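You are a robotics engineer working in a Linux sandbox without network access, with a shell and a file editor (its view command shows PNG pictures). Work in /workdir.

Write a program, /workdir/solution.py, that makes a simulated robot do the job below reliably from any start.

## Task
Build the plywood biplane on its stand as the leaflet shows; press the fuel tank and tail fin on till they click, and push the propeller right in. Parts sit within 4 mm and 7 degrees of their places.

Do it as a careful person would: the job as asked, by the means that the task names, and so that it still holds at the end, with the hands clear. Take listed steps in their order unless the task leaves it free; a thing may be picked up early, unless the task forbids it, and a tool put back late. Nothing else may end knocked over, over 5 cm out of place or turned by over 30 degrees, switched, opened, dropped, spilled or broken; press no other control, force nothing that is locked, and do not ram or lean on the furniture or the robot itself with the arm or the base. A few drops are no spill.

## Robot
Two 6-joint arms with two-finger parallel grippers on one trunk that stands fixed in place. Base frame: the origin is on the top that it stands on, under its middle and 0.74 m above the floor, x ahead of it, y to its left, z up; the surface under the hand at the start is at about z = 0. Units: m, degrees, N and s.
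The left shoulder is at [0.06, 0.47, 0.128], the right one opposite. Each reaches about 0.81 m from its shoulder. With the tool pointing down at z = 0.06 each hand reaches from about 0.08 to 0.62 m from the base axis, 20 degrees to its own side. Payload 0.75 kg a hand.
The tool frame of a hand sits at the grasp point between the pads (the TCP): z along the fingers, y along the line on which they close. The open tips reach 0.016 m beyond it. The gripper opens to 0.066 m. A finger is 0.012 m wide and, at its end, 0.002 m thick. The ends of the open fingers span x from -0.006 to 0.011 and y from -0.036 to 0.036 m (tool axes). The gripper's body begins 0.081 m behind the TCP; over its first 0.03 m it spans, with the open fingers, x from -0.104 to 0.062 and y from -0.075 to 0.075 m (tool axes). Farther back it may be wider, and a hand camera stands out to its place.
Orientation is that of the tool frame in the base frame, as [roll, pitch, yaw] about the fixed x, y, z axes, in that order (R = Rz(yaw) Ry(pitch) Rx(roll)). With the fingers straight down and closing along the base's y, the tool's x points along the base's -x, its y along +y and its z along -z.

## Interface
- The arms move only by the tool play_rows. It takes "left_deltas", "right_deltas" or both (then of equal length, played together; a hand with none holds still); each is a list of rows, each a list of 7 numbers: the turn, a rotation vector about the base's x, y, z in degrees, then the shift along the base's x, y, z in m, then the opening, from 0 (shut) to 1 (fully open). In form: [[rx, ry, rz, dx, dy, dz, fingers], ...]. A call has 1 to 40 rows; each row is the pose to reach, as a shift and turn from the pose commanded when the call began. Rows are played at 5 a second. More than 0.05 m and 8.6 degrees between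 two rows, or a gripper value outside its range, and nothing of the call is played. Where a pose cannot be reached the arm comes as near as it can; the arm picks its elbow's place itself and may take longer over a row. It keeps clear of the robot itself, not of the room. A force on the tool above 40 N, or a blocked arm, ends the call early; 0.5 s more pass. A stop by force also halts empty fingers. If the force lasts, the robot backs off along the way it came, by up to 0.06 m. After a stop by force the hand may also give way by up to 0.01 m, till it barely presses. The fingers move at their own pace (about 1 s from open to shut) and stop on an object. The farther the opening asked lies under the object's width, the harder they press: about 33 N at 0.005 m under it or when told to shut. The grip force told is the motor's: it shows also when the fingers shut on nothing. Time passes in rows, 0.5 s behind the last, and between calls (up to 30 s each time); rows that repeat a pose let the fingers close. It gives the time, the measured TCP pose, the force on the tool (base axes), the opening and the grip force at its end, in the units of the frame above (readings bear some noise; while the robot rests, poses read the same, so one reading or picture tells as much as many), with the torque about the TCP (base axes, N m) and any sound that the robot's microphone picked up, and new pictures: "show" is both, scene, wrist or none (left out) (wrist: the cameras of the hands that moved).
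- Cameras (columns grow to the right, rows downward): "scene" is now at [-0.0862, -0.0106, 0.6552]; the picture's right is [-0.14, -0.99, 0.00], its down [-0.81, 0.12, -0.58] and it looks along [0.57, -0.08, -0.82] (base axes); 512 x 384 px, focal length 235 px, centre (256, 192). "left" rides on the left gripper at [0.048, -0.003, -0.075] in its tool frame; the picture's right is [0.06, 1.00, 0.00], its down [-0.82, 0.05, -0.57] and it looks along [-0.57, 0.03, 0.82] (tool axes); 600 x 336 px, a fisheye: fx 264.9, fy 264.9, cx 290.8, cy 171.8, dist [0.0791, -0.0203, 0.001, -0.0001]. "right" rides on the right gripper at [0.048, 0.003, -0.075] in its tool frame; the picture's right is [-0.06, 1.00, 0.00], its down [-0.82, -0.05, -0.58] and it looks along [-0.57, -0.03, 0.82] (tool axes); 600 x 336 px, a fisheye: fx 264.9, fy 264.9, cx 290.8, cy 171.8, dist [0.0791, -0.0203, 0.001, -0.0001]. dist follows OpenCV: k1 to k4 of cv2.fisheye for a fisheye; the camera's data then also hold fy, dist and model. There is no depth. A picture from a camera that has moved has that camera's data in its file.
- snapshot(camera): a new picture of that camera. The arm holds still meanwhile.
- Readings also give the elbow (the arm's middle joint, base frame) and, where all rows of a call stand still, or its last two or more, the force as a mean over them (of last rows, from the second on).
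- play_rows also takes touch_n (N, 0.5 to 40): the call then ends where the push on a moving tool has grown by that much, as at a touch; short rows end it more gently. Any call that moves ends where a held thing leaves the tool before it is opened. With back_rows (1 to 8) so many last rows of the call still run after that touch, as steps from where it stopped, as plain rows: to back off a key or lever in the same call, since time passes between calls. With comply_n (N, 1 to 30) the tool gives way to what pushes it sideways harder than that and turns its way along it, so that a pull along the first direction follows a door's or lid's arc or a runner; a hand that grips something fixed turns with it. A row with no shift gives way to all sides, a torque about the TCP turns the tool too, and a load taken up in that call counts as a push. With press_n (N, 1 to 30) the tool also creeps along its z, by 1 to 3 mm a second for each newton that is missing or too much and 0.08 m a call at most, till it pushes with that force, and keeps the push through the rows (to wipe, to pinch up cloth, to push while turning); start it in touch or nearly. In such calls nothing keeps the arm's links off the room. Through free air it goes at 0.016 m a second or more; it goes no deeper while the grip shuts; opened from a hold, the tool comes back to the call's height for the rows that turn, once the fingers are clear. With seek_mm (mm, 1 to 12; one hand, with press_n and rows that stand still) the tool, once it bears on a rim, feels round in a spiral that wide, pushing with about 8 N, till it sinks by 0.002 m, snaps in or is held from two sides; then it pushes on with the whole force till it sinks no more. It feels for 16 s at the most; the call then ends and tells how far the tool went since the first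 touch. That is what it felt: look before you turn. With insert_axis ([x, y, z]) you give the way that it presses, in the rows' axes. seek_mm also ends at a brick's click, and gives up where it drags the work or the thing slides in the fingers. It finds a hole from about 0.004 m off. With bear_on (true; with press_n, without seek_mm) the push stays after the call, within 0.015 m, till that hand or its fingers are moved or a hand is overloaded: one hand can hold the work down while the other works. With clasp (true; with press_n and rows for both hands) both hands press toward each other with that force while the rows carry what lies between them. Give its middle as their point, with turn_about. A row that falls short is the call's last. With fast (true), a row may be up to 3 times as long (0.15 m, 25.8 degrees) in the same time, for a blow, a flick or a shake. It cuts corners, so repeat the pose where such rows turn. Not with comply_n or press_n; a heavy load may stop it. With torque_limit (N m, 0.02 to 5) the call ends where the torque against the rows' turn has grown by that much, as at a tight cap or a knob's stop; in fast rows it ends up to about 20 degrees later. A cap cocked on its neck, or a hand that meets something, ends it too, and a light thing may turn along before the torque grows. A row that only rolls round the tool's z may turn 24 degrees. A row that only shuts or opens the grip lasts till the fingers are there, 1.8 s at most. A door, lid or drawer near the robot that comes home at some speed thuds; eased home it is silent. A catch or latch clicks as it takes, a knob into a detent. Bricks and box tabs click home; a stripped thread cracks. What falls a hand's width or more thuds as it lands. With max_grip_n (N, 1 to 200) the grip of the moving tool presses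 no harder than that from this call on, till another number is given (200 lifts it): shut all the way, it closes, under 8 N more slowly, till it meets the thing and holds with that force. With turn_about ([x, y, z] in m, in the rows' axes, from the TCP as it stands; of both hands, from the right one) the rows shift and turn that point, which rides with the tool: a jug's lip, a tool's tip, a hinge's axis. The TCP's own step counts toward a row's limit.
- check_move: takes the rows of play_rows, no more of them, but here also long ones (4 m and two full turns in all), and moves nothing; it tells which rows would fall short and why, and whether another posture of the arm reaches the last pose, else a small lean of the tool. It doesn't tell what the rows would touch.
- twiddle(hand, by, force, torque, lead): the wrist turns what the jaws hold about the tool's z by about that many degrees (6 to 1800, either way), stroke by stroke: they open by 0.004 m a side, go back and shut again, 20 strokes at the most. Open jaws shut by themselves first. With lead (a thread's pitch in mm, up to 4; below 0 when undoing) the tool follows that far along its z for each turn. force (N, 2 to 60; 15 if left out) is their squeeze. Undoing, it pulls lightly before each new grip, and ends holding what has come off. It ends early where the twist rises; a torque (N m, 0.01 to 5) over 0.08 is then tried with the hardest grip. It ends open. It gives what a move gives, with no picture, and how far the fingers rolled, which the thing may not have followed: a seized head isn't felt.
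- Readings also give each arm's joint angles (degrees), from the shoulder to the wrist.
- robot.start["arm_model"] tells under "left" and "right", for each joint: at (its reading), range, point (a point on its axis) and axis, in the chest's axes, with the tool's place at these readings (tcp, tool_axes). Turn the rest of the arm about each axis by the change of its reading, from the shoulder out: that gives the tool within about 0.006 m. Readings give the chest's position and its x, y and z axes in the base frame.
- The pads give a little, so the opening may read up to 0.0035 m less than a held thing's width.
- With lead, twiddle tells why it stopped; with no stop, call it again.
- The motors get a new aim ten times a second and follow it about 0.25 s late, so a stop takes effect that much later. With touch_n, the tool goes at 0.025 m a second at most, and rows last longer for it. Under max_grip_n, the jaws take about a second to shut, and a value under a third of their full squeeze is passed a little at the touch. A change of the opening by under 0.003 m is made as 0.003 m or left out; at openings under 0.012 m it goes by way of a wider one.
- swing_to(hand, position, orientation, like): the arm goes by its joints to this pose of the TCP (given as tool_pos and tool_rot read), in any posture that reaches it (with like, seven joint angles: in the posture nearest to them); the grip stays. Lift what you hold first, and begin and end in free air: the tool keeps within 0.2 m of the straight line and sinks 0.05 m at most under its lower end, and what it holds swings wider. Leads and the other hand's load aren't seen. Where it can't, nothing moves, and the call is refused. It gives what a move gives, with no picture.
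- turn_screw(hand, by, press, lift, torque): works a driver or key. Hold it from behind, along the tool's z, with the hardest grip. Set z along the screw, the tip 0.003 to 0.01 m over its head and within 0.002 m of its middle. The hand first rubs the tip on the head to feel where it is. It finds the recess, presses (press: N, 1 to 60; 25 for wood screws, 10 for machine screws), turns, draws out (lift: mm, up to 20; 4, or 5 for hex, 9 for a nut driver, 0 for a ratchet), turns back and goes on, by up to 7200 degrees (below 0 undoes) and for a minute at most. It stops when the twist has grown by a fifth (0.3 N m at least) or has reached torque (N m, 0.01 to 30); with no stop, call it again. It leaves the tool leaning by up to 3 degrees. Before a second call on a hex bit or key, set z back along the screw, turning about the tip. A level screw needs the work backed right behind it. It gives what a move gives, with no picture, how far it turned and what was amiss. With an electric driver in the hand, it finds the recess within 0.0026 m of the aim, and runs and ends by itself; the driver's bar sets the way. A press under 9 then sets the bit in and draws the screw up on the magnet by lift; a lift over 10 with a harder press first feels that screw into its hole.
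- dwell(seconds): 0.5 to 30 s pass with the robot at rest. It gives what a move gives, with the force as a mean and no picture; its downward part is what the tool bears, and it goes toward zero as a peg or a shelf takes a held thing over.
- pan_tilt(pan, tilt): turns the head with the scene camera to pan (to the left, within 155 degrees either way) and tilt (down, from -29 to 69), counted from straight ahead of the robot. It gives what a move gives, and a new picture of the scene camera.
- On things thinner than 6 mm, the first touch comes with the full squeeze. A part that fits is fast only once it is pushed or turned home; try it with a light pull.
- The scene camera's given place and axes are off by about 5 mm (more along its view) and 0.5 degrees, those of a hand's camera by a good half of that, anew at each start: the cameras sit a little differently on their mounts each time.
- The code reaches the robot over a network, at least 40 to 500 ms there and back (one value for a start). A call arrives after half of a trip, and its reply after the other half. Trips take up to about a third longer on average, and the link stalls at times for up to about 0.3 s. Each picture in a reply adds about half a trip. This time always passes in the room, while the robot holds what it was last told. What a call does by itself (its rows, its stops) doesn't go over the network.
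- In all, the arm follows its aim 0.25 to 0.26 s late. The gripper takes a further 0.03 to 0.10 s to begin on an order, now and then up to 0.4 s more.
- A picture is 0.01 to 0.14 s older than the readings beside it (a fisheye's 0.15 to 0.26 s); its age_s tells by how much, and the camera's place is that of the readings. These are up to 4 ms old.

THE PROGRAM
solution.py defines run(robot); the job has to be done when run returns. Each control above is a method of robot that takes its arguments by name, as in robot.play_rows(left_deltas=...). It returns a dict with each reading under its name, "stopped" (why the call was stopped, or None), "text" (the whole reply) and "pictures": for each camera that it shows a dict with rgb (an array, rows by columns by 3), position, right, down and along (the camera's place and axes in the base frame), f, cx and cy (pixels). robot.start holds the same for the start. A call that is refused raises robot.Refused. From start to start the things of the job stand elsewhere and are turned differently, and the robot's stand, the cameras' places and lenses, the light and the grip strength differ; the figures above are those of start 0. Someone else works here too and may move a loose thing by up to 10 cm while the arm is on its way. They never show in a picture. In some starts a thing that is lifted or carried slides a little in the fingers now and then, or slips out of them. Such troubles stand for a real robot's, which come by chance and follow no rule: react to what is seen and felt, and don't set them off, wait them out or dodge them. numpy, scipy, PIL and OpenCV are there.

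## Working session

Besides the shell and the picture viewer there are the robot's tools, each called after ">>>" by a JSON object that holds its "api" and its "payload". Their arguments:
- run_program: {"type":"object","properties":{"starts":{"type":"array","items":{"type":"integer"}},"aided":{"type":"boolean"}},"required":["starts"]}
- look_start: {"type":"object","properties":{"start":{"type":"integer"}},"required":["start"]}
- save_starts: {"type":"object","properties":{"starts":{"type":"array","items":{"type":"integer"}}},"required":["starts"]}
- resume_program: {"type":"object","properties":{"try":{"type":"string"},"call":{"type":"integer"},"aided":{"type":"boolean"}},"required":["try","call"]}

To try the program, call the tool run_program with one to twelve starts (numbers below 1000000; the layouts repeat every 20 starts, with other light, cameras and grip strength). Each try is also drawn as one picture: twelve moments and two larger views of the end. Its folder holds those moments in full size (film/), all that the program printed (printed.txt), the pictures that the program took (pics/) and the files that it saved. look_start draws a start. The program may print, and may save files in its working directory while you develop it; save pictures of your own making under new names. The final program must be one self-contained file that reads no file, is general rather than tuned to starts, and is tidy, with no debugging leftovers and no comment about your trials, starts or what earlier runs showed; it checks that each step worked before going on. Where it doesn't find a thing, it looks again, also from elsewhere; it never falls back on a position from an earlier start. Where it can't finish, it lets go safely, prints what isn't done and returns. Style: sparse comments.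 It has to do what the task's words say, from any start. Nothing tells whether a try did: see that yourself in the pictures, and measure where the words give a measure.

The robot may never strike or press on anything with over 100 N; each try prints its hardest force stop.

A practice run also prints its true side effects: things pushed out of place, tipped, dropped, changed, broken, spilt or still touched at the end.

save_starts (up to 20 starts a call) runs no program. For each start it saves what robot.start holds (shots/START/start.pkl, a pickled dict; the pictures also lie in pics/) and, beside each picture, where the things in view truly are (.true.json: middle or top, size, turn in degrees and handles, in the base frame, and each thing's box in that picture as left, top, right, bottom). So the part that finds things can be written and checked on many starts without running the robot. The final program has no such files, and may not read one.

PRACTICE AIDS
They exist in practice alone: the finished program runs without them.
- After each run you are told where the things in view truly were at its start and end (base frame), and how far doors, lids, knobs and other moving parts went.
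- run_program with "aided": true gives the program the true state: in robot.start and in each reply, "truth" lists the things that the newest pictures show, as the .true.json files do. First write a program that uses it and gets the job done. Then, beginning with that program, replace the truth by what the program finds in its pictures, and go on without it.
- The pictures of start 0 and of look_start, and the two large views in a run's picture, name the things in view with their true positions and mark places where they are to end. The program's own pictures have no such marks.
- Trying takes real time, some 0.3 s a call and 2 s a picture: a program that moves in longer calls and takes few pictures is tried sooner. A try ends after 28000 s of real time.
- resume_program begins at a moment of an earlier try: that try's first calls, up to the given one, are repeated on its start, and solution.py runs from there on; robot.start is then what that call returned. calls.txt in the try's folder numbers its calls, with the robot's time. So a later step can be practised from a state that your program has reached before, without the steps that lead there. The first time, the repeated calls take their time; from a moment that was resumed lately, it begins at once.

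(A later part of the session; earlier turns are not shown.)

View /workdir/tmp/o.png

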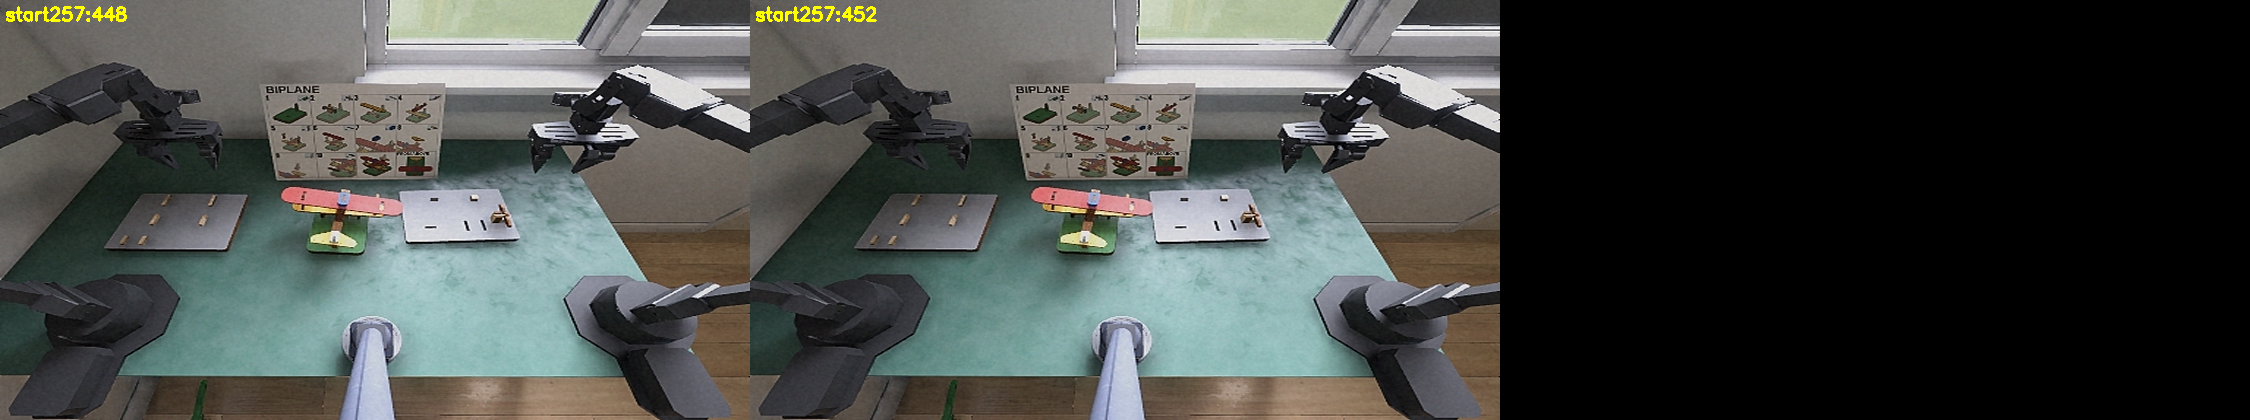

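```bash
cd /workdir && ls && wc -l src/*.py && cat src/i_job.py
```

```text
lib
pics
runs
shots
solution.py
src
src_023
src_026
src_033
src_035
src_037
src_040
src_042
src_046
src_047
start0
tmp
   136 src/a_kin.py
   160 src/b_geo.py
    80 src/c_parts.py
   353 src/d_world.py
    52 src/e_arm.py
   254 src/f_rig.py
   263 src/g_plan.py
   368 src/h_find.py
   642 src/i_job.py
  2308 total
from h_find import *
# ---------------------------------------------------------------- the job

LOOSENESS = spread(np.array([.2, .2, .3]), np.array([.5, 1.1, .6]))


class Fitting:
    """Joins a held part to its bearer: one corner of the joint goes in first and feels for the walls.

    A stage is the corner's place (x, y and height in mm from the joint's entry), the tilt and the push (N).
    """

    def __init__(self, job, arm, thing, corner):
        self.job, self.rig, self.arm, self.thing, self.part, self.corner = job, job.rig, arm, thing, PARTS[thing.name], corner
        self.axes, self.tip = self.part.mouth[:3, :3], apply(self.part.mouth, np.r_[corner * self.part.size / 2, 0])
        self.inward, self.depth = corner * (1 if self.part.male else -1), self.part.depth / MM
        self.stage, self.entered, self.fixed, self.grasp = np.r_[self.place(), 0, 0, 0, 0], False, None, thing.T
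        # The stand slides under a firm push from the front, and the lower wing dips under a strut.
        self.firmness, self.give = (.35, 20 * DEG) if thing is job.propeller else (1, 10 * DEG)
        self.lean, self.dip = (1.25 if corner[0] * thing.place[0, 3] > 0 else .8, 1.5) if thing in job.struts else (1, 0)

    def tool(self, stage):
        goal = self.job.goal(self.thing, self.entered) if self.fixed is None else self.fixed
        shift = self.axes @ (stage[:3] * MM + self.part.depth * Z)
        return goal @ pose(p=shift) @ tilted(self.part, self.corner, stage[3] * self.lean) @ inv(self.thing.T)

    def place(self):
        return ((apply(inv(self.job.goal(self.thing)) @ self.thing.pose(), self.tip) - self.tip) @ self.axes - self.part.depth * Z) / MM

    def go(self, place, tilt, push=(0, 0, 0), rows=8, tail=4):
        stage = np.r_[place, tilt, push]
        stages = np.linspace(self.stage, stage, rows + 1)[1:]
        pushes = self.firmness * stages[:, 4:] @ (self.job.goal(self.thing)[:3, :3] @ self.axes).T
        self.rig.follow(self.arm, [self.tool(s) for s in stages], apply(self.thing.T, self.tip), pushes, tail)
        self.stage = stage

    def push(self, force, rows=8, tail=4):
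        self.go([0, 0, -self.depth], 0, -force * Z, rows, tail)

    def look(self, touched=True):
        bearer = self.job.bearer(self.thing)
        self.job.watch(self.arm, self.thing, touched, bearer)
        fits = [t.fit for t in [self.job.stand] + self.job.done if t.fit]
        if not bearer.seen and sum((fit.support - .5) * fit.count for fit in fits) <= 0:
            raise Trouble('the %s is not where it should be' % bearer.name)
        if norm(between(self.grasp, self.thing.T)[3:]) > self.give:
            raise Trouble('the %s has turned in the fingers' % self.thing.name)
        return self.place()

    def astray(self):
        """Whether the propeller's shaft is beside the hole, where it would prise the nose up."""
        return self.thing is self.job.propeller and abs(self.place()[:2]).max() > 3.5

    def hover(self):
        rig, arm, aside = self.rig, self.arm, -2.6 * self.inward
        self.stage = np.r_[aside, 14, 1, 0, 0, 0]
        if norm(self.place()) > 40:
            rig.travel(arm, self.tool(self.stage + [0, 0, 20, 0, 0, 0, 0]))
            self.look(False)
        rig.glide(arm, self.tool(self.stage), tail=4)
        self.look(False)
        self.stage[2] = 4
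        for _ in range(3):
            rig.settle(arm, self.tool(self.stage), MM, apply(self.thing.T, self.tip), 1)
            if abs(self.look(False)[:2] - aside).max() < 1.3:
                break

    def enter(self):
        self.hover()
        if self.dip:
            self.fixed = self.job.goal(self.thing)
        self.go(np.r_[self.stage[:2], -.5 - self.dip], 1, -2 * Z)
        beyond, (likely, sure) = np.full(2, .6), (2, 2) if self.thing is self.job.propeller else (2.3, 3.4)
        for rows in (12, 6, 6, 6):
            self.go(np.r_[beyond * self.inward, -1 - self.dip], 1, np.r_[.2 * self.inward, -2], rows)
            place = self.look()
            short = -place[:2] * self.inward
            if -place[2] > (likely if short.max() < .7 else sure) or short.min() < -2:
                break
            beyond += np.clip(short + .8, 0, 2)
        self.stage[:3], self.fixed = place, None
        return -place[2] > (0 if abs(place[:2]).max() < 1.15 else likely - .1) and not self.astray()

    def slide(self):
        x, y, z = self.stage[:3]
        self.go([x / 2, y / 2, z - .5], 0, np.r_[.1 * self.inward, -2], rows=10)
        height = self.look()[2] + self.depth
        self.entered = True
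        if self.thing is self.job.upper_wing and height < self.depth - 1:
            # Lifted clear, the struts stand upright again.
            self.go([0, 0, 10 - self.depth], 0, rows=5, tail=8)
            self.look()
            self.go([0, 0, 5 - self.depth], 0, -Z, rows=6, tail=6)
            return self.look()[2] + self.depth < 9
        for force in (2.5,) if self.dip else (2.5, 4, 6):
            if height < (3.3 if self.thing.name in SNAPPING else 1) or height > self.depth - 1 or self.astray():
                break
            self.stage[2] = height - self.depth
            self.push(force, 6 + int(height), 6)
            height = self.look()[2] + self.depth
        return height < min(4, self.depth / 2)

    def withdraw(self):
        """Draws the part out; if its bearer comes along, puts both back."""
        self.go([0, 0, 10], 0, rows=10 - int(self.place()[2]) // 2)
        if self.look()[2] > .7:
            return True
        self.entered = True
        self.push(2.5, 20, 6)
        return False

    def finish(self):
        job, thing = self.job, self.thing
        if thing.name in SNAPPING and self.place()[2] + self.depth < 5:
            for force in (11, 17):
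                if not job.clicked(thing):
                    self.push(force)
            self.push(1)
        if thing is job.propeller:
            self.push(2.5)
        else:
            self.rig.glide(self.arm, self.arm.pose(), tail=6)
        job.leave(thing)
        job.release(self.arm)
        job.watch(self.arm, thing, True, job.bearer(thing))


class Job(Finder):
    def __init__(self, robot):
        super().__init__(Rig(robot))
        self.stand, self.done, self.tried, self.attempt = self.furniture['stand'], [], [], 0
        _, self.lower_wing, self.fuselage, *self.struts, self.upper_wing, self.tank, _, self.fin, self.propeller = self.parts
        self.stand.place = pose()
        for thing in self.parts:
            thing.place, thing.clicks, thing.stuck = PARTS[thing.name].place.copy(), np.inf, False
        self.struts[1].place[0, 3] *= -1

    def bearer(self, thing):
        return next(t for t in [self.stand] + self.parts if t.name == PARTS[thing.name].on)

    def goal(self, thing, upright=False):
        """Where a part belongs: on its bearer as that stands, or as it would stand if nothing tilted it."""
        bearer = self.lower_wing if upright and thing is self.upper_wing else self.bearer(thing)
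        T = bearer.pose()
        if upright and bearer is not self.stand:
            mouth = PARTS[bearer.name].mouth
            G = self.goal(bearer, True) @ mouth
            T = G @ pose(rz(rotvec((inv(G) @ T @ mouth)[:3, :3])[2])) @ inv(mouth)
        return T @ inv(bearer.place) @ thing.place

    def planner(self, thing):
        return Planner(self.rig, thing, self.goal(thing))

    def foresee(self, thing, shift=0 * Z):
        """A planner for the time when the parts before this one are in their places."""
        k, S = self.parts.index(thing), shifted(self.stand.pose(), shift)
        obstacles = self.world.bodies(*self.parts[:k + 1], *self.rig.arms) + [(p.shape, S @ p.place) for p in self.parts[:k]]
        return Planner(self.rig, thing, S @ thing.place, obstacles)

    def misfit(self, thing):
        """How far a part's joint is aside, short of home and turned; the propeller's spin is told apart."""
        mouth = PARTS[thing.name].mouth
        d = between(pose(), inv(self.goal(thing) @ mouth) @ thing.pose() @ mouth)
        return norm(d[:2]), d[2], norm(d[3:5] if thing is self.propeller else d[3:]), abs(d[5])

    def joined(self, thing):
        aside, short, turned, _ = self.misfit(thing)
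        return aside < 4 * MM and -4 * MM < short < PARTS[thing.name].depth - MM and turned < 12 * DEG

    def home(self, thing, tolerance, angle=5 * DEG):
        return thing.seen and self.joined(thing) and self.misfit(thing)[1] < tolerance and self.misfit(thing)[2] < angle

    @staticmethod
    def leans(thing, angle):
        return thing.pose()[2, 2] < np.cos(angle)

    def clicked(self, thing):
        return thing.name in SNAPPING and self.rig.clicks > thing.clicks

    def shaken(self):
        self.stand.loosen(spread(np.array([1, 1, .01]), np.array([.02, .02, .5])))
        for thing in self.done:
            thing.relax(inv(thing.parent.place) @ thing.place, LOOSENESS, .7)

    def watch(self, arm, thing, touched=False, *others):
        """Looks at a part in the hand, or about to be, and at the model."""
        if touched:
            self.shaken()
        if thing is arm.held:
            if arm.empty():
                raise Trouble('the %s has slipped out' % thing.name)
            thing.loosen(spread(.3, .6) if touched else spread(.1, .2), arm.pose() @ pose(p=PAD))
        self.rig.look(arm, thing, self.stand, *others)
        if not thing.seen:
            raise Trouble('the %s is not where it should be' % thing.name)

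    # ------------------------------------------------------------ handling

    @staticmethod
    def hold(arm):
        """The grip that a hand truly has."""
        return Grip(inv(arm.held.T), arm.grip.width, arm.grip.cost)

    def reach(self, arm, thing, grip, where):
        """Puts the open fingers round a part; where() gives its pose as each look corrects it."""
        rig = self.rig
        self.tried.append((arm, grip))
        if thing.parent not in rig.arms:
            rig.park(rig.other(arm))
        rig.fingers(arm, grip.opening)
        rig.travel(arm, backed(where() @ grip.T, .05))
        self.watch(arm, thing)
        rig.glide(arm, backed(where() @ grip.T, .024), tail=4)
        self.watch(arm, thing)
        rig.settle(arm, where() @ grip.T if thing.parent else grounded(thing.name, where(), grip, 0), 1.2 * MM, tries=2)

    def take(self, arm, thing, grip):
        self.reach(arm, thing, grip, thing.pose)
        self.rig.fingers(arm, 0)
        if abs(arm.width + 1.5 * MM - grip.width) > (3.5 + grip.askew / 4) * MM:
            thing.found = thing.parent is not None or self.attempt % 2 == 0
            raise Trouble('the fingers did not close on the %s' % thing.name)
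        thing.attach(arm)
        thing.loosen(*thing.doubt())
        thing.loosen(spread(1.5, 2 + X * grip.askew * .6), arm.pose() @ pose(p=PAD))
        arm.held, arm.grip, thing.stuck = thing, grip, False
        self.world.constrain(about(-apply(thing.pose() @ grip.T, PAD))[:3].T.dot(arm.pose()[:3, 1])[None] @ (thing.jacobian() - arm.jacobian()),
                             -apply(thing.T @ grip.T, PAD)[1:2], np.eye(1) * (.4 * MM) ** 2)

    def choose(self, thing, to_fit=True):
        """The arm and grip to pick a part up with. One that lies in a corner, or is missed again and again, is dragged out first."""
        if thing.parent is None and self.attempt % 4 == 3:
            self.drag(thing)
        for tight in (False, False, True):
            planner = self.planner(thing)
            picks = planner.picks(tight, self.tried)
            if picks:
                plan = to_fit and planner.plan(picks)[1]
                return plan[0][:2] if plan else picks[0][1:]
            if not tight and thing.parent is None:
                self.drag(thing)
        raise Trouble('no way to pick the %s up' % thing.name)

    def drag(self, thing):
        """Pinches a loose part anyhow and slides it to where there is more room round it, if there is such a place."""
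        rig, T, centre, planner = self.rig, thing.pose(), thing.centre(), self.planner(thing)
        others = planner.obstacles + FIXTURES

        def room(way, limit, bodies=others + GUARDS):
            return gap([(thing.shape, shifted(T, way))], bodies, limit)

        def cramp(way):
            return .15 * norm(way) - min(3 * room(way, .04), room(way + .06 * Z, .1), room(way + .12 * Z, .1))

        ways = [0 * Z] + [rz(angle * DEG) @ X * length for angle in range(0, 360, 20) for length in (.02, .05, .08)]
        pinches = planner.pinches()
        for way in itertools.takewhile(np.any, sorted(ways, key=cramp)):
            if min(room(w, .004, others) for w in np.linspace(0, way, 10)) < room(0 * Z, .004, others) - .5 * MM:
                continue
            for arm, grip in pinches:
                path = [shifted(T @ grip.T, w + 2 * MM * Z) for w in np.linspace(0, way, 6)]
                if strain(arm, path) < np.inf and planner.cramp(arm, path, grip.opening, MM) < np.inf:
                    self.reach(arm, thing, grip, thing.pose)
                    rig.fingers(arm, 0)
                    thing.found = False
                    rig.glide(arm, shifted(arm.pose(), way + 2 * MM * Z))
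                    self.release(arm)
                    return self.search_at(thing, centre + way, []) or self.search(thing)

    def pick(self, thing, to_fit=True):
        arm, grip = self.choose(thing, to_fit)
        self.take(arm, thing, grip)
        self.retreat(arm)
        self.watch(arm, thing)

    def release(self, arm):
        arm.held = None
        self.rig.fingers(arm, arm.width + 13 * MM)
        self.rig.glide(arm, backed(arm.pose(), .04))

    def retreat(self, arm):
        """Draws a hand, with what it holds, back from what is near."""
        rig, thing = self.rig, arm.held
        if thing:
            aside, short, *_ = self.misfit(thing)
            way = self.goal(thing)[:3, :3] @ PARTS[thing.name].out if aside < .015 and abs(short) < .03 else Z
            return rig.glide(arm, shifted(arm.pose(), .04 * way))
        if arm.opening == 0 and arm.width > 2 * MM:
            rig.fingers(arm, arm.width + 13 * MM)
        if rig.room(arm, arm.q + arm.bias, self.world.bodies(arm), .02) < .015:
            rig.glide(arm, backed(arm.pose(), .04))

    def leave(self, thing):
        """Notes that a part is left on its joint, down which it may slide."""
        short, part = self.misfit(thing)[1], PARTS[thing.name]
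        thing.attach(self.bearer(thing))
        thing.T = shifted(thing.T, -max(short, 0) / 2 * part.out * part.out[2] - min(short, 0) * part.out)
        thing.loosen(spread(.4 + Z * (1 + abs(short) / MM / 2), 1.5 + Z * 5 * (thing is self.propeller)), thing.pose() @ part.mouth)
< truncated lines 328-356 >
...0] + prospect(o[1]))[1] @ inv(thing.T)
        rig.travel(arm, shifted(T, .03 * Z))
        rig.glide(arm, T, tail=6)
        thing.attach(None)
        thing.loosen(spread(3, 5))
        self.release(arm)

    def move_aside(self, thing):
        if thing.parent not in self.rig.arms:
            self.locate(thing)
            self.pick(thing, False)
        self.put_down(thing.parent)
        self.locate(thing)

    def make_room(self, margin):
        """Moves loose parts aside that the growing model would put out of reach if it came nearer by the margin."""
        for thing in self.parts[len(self.done) + 1:]:
            way = (thing.centre() - self.stand.centre()) * [1, 1, 0]
            if thing.found and thing.parent is None and norm(way) < .25 and not self.foresee(thing, margin * unit(way)).picks(False):
                self.venture(self.move_aside, thing)

    def fetch(self, thing):
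        """Gets a part into the hand that can fit it."""
        rig = self.rig
        for _ in range(5):
            if thing.parent not in rig.arms:
                self.pick(thing)
            giver = thing.parent
            plan = self.planner(thing).plan([(0, giver, self.hold(giver))])[1]
            if not plan:
                self.move_aside(thing)
            elif len(plan) == 1:
                return giver
            else:
                arm, grip, meeting = plan[1]
                rig.travel(giver, meeting @ inv(thing.T))
                self.watch(giver, thing)
                self.take(arm, thing, grip)
                rig.glide(giver, giver.pose(), tail=6)
                self.release(giver)
                rig.park(giver)
                self.watch(arm, thing)
        raise Trouble('no grip to fit the %s with' % thing.name)

    # ------------------------------------------------------------ building

    def seat(self, arm, thing):
        thing.attach(arm, inv(self.planner(thing).best_seating(arm, self.hold(arm))[1]))
        for k in range(5):
            corners = self.planner(thing).corners(arm, self.hold(arm), self.goal(thing))
            if not corners:
                break
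            fitting = Fitting(self, arm, thing, corners[k % len(corners)][1])
            if fitting.enter() and fitting.slide() or not fitting.withdraw():
                return fitting.finish()
        raise Trouble('the %s does not go on' % thing.name)

    def poking(self, point, axes, width):
        """An arm, and a pose in which its fingertips, open along one of the axes, can press down on a point."""
        options, obstacles = [], self.world.bodies(*self.rig.arms)
        for arm, axis, sign, lean in itertools.product(self.rig.arms, axes, (1, -1), range(-45, 46, 15)):
            approach = turn(axis * lean * DEG) @ -Z
            R = np.c_[np.cross(axis * sign, approach), axis * sign, approach]
            tip = np.array([4 - 4.9 * np.sign(round(R[2, 0], 2)), 0, 16]) * MM
            T = pose(R, point - R @ tip)
            options.append((strain(arm, [T, shifted(T, .03 * Z)]) + abs(lean) / 15, arm, T, tip))
        for cost, arm, T, tip in sorted(options, key=lambda o: o[0]):
            if cost < np.inf and all(self.rig.room(arm, ik(arm.side, shifted(T, up * Z)), obstacles, .004, width) > .002 for up in (.004, .03)):
                return arm, T, tip
        return None, None, None

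    def approach(self, arm, thing, target, tip, width):
        """Brings the fingertips to rest just above their target on a part."""
        rig = self.rig
        rig.park(rig.other(arm))
        rig.travel(arm, target(.03))
        self.watch(arm, thing, True)
        rig.fingers(arm, width)
        rig.glide(arm, target(.008), tail=4)
        rig.look(arm, thing)
        rig.settle(arm, target(.003), MM, tip, 2)

    def press(self, thing, forces):
        """Presses a part down with the fingertips, harder each time, till it clicks."""
        rig, (point, axes, width) = self.rig, PARTS[thing.name].spot
        point, width = np.array(point) * MM, width * MM
        arm, T, tip = self.poking(apply(thing.pose(), point), [self.stand.pose()[:3, :3] @ axis for axis in axes], width)

        def target(height=0.):
            return shifted(T, apply(thing.pose(), point) - apply(T, tip) + height * Z)

        if not arm:
            raise Trouble('no way to press on the %s' % thing.name)
        self.approach(arm, thing, target, tip, width)
        for before, force in zip([0, *forces], forces):
            rig.follow(arm, [target()] * 8, tip, np.outer(np.linspace(before, force, 8), -Z), 4)
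            if self.clicked(thing):
                break
        rig.follow(arm, [target()] * 8, tip, np.outer(np.linspace(force, 0, 8), -Z), 0)
        rig.glide(arm, target(.03))
        self.shaken()
        self.leave(thing)
        self.inspect(thing, self.bearer(thing))

    def bed_down(self, thing):
        if not self.home(thing, 1.5 * MM) or self.leans(thing, 5 * DEG):
            self.inspect(thing, self.bearer(thing))
        if thing.seen and self.joined(thing) and not self.home(thing, 1.5 * MM):
            self.press(thing, (6,))
        return self.home(thing, 2.3 * MM)

    def snap_on(self, thing):
        for forces in ((12, 19, 26), (22, 27)):
            if not self.clicked(thing) and thing.seen and self.joined(thing):
                self.press(thing, forces)
        if thing is self.tank and not self.clicked(thing) and self.home(thing, 2 * MM):
            # Right down without a click, it is upside down.
            thing.attach(thing.parent, PARTS['tank'].alike[1])
        return self.clicked(thing)

    def secure(self, thing):
        """Presses a part on again if one has been heard to come undone."""
        if self.rig.clicks < len(SNAPPING):
            thing.clicks = self.rig.clicks
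            self.inspect(thing, self.fuselage)
            self.press(thing, (12, 19, 26))

    def push_in(self, thing):
        """Grips the propeller again where it sits till it is level and right in."""
        for tries_left in (2, 1, 0):
            self.inspect(thing, self.fuselage, side=-self.stand.pose()[:3, 1])
            if not (tries_left and thing.seen and self.joined(thing)) or self.home(thing, 1.2 * MM) and self.misfit(thing)[3] < 5 * DEG:
                return self.home(thing, 2.3 * MM, 7 * DEG)
            arm, grip = self.choose(thing)
            self.take(arm, thing, grip)
            self.watch(arm, thing, True, self.fuselage)
            fitting = Fitting(self, arm, thing, CORNERS[0])
            self.rig.glide(arm, fitting.tool(fitting.stage), speed=.008)
            fitting.push(2.5)
            fitting.look()
            fitting.finish()

    def fit(self, thing):
        if thing.parent in self.rig.arms:
            self.regain(thing)
        if not self.clicked(thing):
            if thing.parent not in self.rig.arms:
                self.locate(thing)
            if thing.parent is not self.bearer(thing) or thing.stuck or not self.joined(thing):
                self.seat(self.fetch(thing), thing)
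        if not (self.snap_on if thing.name in SNAPPING else self.push_in if thing is self.propeller else self.bed_down)(thing):
            thing.stuck = True
            raise Trouble('the %s is not home' % thing.name)
        thing.relax(inv(thing.parent.place) @ thing.place, LOOSENESS, .5)
        self.done.append(thing)

    def level(self, fuselage):
        """Presses the fuselage down if a strut has tipped the wing under it."""
        if abs((inv(self.stand.pose()) @ self.lower_wing.pose())[2, 0]) > np.sin(2.5 * DEG):
            self.press(fuselage, (6,))

    def offset(self, thing):
        """How far the middle of a part is from its place, in the stand's axes."""
        return apply(inv(self.stand.pose()) @ thing.pose(), thing.shape.mid) - apply(thing.place, thing.shape.mid)

    def centre(self, thing, among):
        """Nearly shuts the fingers, in one of these grips, round the place where a part belongs."""
        for _, arm, grip in self.planner(thing).picks(False, self.tried, among)[:1]:
            self.reach(arm, thing, grip, lambda: self.stand.pose() @ thing.place)
            self.rig.fingers(arm, grip.width + 1.2 * MM)
            self.release(arm)

    def reseat(self):
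        """Lifts the model by its tank till the struts stand free, and lowers it squarely."""
        rig, tank = self.rig, self.tank
        arm, grip = self.choose(tank, False)
        self.reach(arm, tank, grip, tank.pose)
        rig.fingers(arm, 0)
        T = self.stand.pose() @ tank.place @ inv(tank.pose()) @ arm.pose()
        rig.glide(arm, shifted(T, 8.5 * MM * Z), speed=.005, tail=10)
        rig.follow(arm, [shifted(T, h * MM * Z) for h in np.linspace(8, 0, 20)], pushes=np.outer(np.geomspace(.3, 3, 20), -Z))
        rig.glide(arm, arm.pose(), tail=6)
        self.release(arm)
        for thing in self.done:
            thing.relax(inv(thing.parent.place) @ thing.place, 2 * LOOSENESS, .3)

    def true_up(self, fuselage):
        """Sets the model square on its stand where the play of the joints has added up."""
        for tries_left in (5, 4, 3, 2, 1, 0):
            self.shaken()
            fuselage.loosen(spread(.5, 1))
            visited = []
            for _ in range(2):
                self.inspect(self.stand, fuselage, self.upper_wing, distance=.26, visited=visited)
            if tries_left and max(norm(self.offset(self.tank)), *(abs(self.offset(t)[2]) for t in self.done)) > 2 * MM:
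                self.reseat()
            elif tries_left and abs(self.offset(self.fin)[0]) > 2.2 * MM:
                self.centre(self.fin, [grip for grip in grips('fin') if grip.width < 7 * MM])
            elif tries_left and max(abs(self.offset(strut)[1]) for strut in self.struts) > 2.2 * MM:
                middle = [grip for grip in grips('upper wing') if norm(apply(grip.T, PAD)) < MM]
                self.centre(self.upper_wing, [Grip(shifted(grip.T, x * X), grip.width, 0) for grip in middle for x in (-.092, .092)])
            else:
                break

    def audit(self, thing):
        """Strikes a fitted part off the list if no look finds it in its place."""
        visited = []
        while not (self.home(thing, 3 * MM, 7 * DEG) and thing.fit.support > .6):
            if len(visited) == 3:
                return self.done.remove(thing)
            self.inspect(thing, self.bearer(thing), visited=visited)

    def build(self):
        for _ in range(2 * len(self.parts)):
            thing = next((t for t in self.parts if t not in self.done), None)
            if thing is None:
                break
            if thing in self.struts and self.upper_wing in self.done:
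                self.done.remove(self.upper_wing)
                self.persist(self.move_aside, self.upper_wing)
            if thing in (self.lower_wing, self.upper_wing):
                self.make_room(.015 * (thing is self.lower_wing))
            thing.clicks = self.rig.clicks
            self.persist(self.fit, thing)
            if thing in self.struts:
                self.venture(self.level, self.fuselage)
            if thing is self.fin and self.leans(thing, 2.5 * DEG):
                self.venture(self.true_up, self.fuselage)
            if thing in (*self.struts, self.upper_wing):
                for strut in [t for t in self.struts if t in self.done]:
                    self.persist(self.audit, strut)
        if len(self.done) == len(self.parts):
            self.venture(self.true_up, self.fuselage)
            for thing in self.fin, self.tank:
                self.venture(self.secure, thing)
        for thing in self.done[::-1]:
            self.persist(self.audit, thing)

    # ------------------------------------------------------------ mishaps

    def persist(self, action, thing, attempts=10):
        self.tried = []
        for self.attempt in range(attempts):
            try:
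                if self.attempt:
                    self.recover(thing)
                return action(thing)
            except (Trouble, self.rig.robot.Refused, ValueError, cv2.error) as trouble:
                print(trouble)
        raise Trouble('giving up on the %s' % thing.name)

    def venture(self, action, thing):
        """Tries a step that the job may do without."""
        try:
            self.persist(action, thing, 4)
        except Trouble:
            self.persist(self.let_go, thing)

    def recover(self, thing):
        """Finds out what the hands still hold, and gets them clear."""
        rig = self.rig
        rig.call('dwell', seconds=1)
        for name in HOLDERS:
            self.furniture[name].loosen(*self.furniture[name].doubt())
        holders = [arm for arm in rig.arms if arm.held and not arm.empty() and not self.clicked(thing)]
        for arm in rig.arms:
            arm.held = thing if arm in holders and (arm is thing.parent or thing.parent not in holders) else None
            if arm.held and arm is not thing.parent:
                thing.attach(arm)
        if thing.parent in rig.arms and not holders:
            if self.joined(thing) or self.clicked(thing):
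                self.leave(thing)
            else:
                thing.attach(None)
                thing.found = False
        for arm in sorted(rig.arms, key=lambda arm: arm.held is not None):
            if arm.held is None or rig.room(arm, arm.q + arm.bias, self.world.bodies(arm, thing), .03, load=(thing.shape, thing.T)) < .03:
                self.retreat(arm)
        if holders:
            self.look_over()

    def regain(self, thing):
        """Sees how a part lies in the hand; if that isn't plain, or after several mishaps, lays it down."""
        arm = thing.parent
        thing.loosen(*thing.doubt())
        self.rig.look(arm, thing)
        if self.attempt % 3 == 0 or not thing.seen or thing.fit.support < .75:
            self.put_down(arm)

    def let_go(self, thing):
        if not self.attempt:
            self.recover(thing)
        if thing.parent in self.rig.arms:
            self.put_down(thing.parent)

    def wind_up(self):
        """Lays down what is still held and takes the hands away."""
        for thing in self.parts:
            if thing.parent in self.rig.arms:
                with contextlib.suppress(Trouble):
                    self.persist(self.let_go, thing, 3)
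        with contextlib.suppress(Trouble):
            self.persist(lambda _: self.clear_view(), self.propeller, 3)


def run(robot):
    job = Job(robot)
    try:
        job.persist(lambda _: job.survey(), job.parts[0], 3)
        job.build()
    except Trouble as trouble:
        print(trouble)
    job.wind_up()
    missing = [thing.name for thing in job.parts if thing not in job.done or norm(job.offset(thing)) > 4 * MM]
    missing += ['a click'] * (job.rig.clicks < len(SNAPPING))
    print('Not done: ' + ', '.join(missing) if missing else 'The biplane is built.')
```

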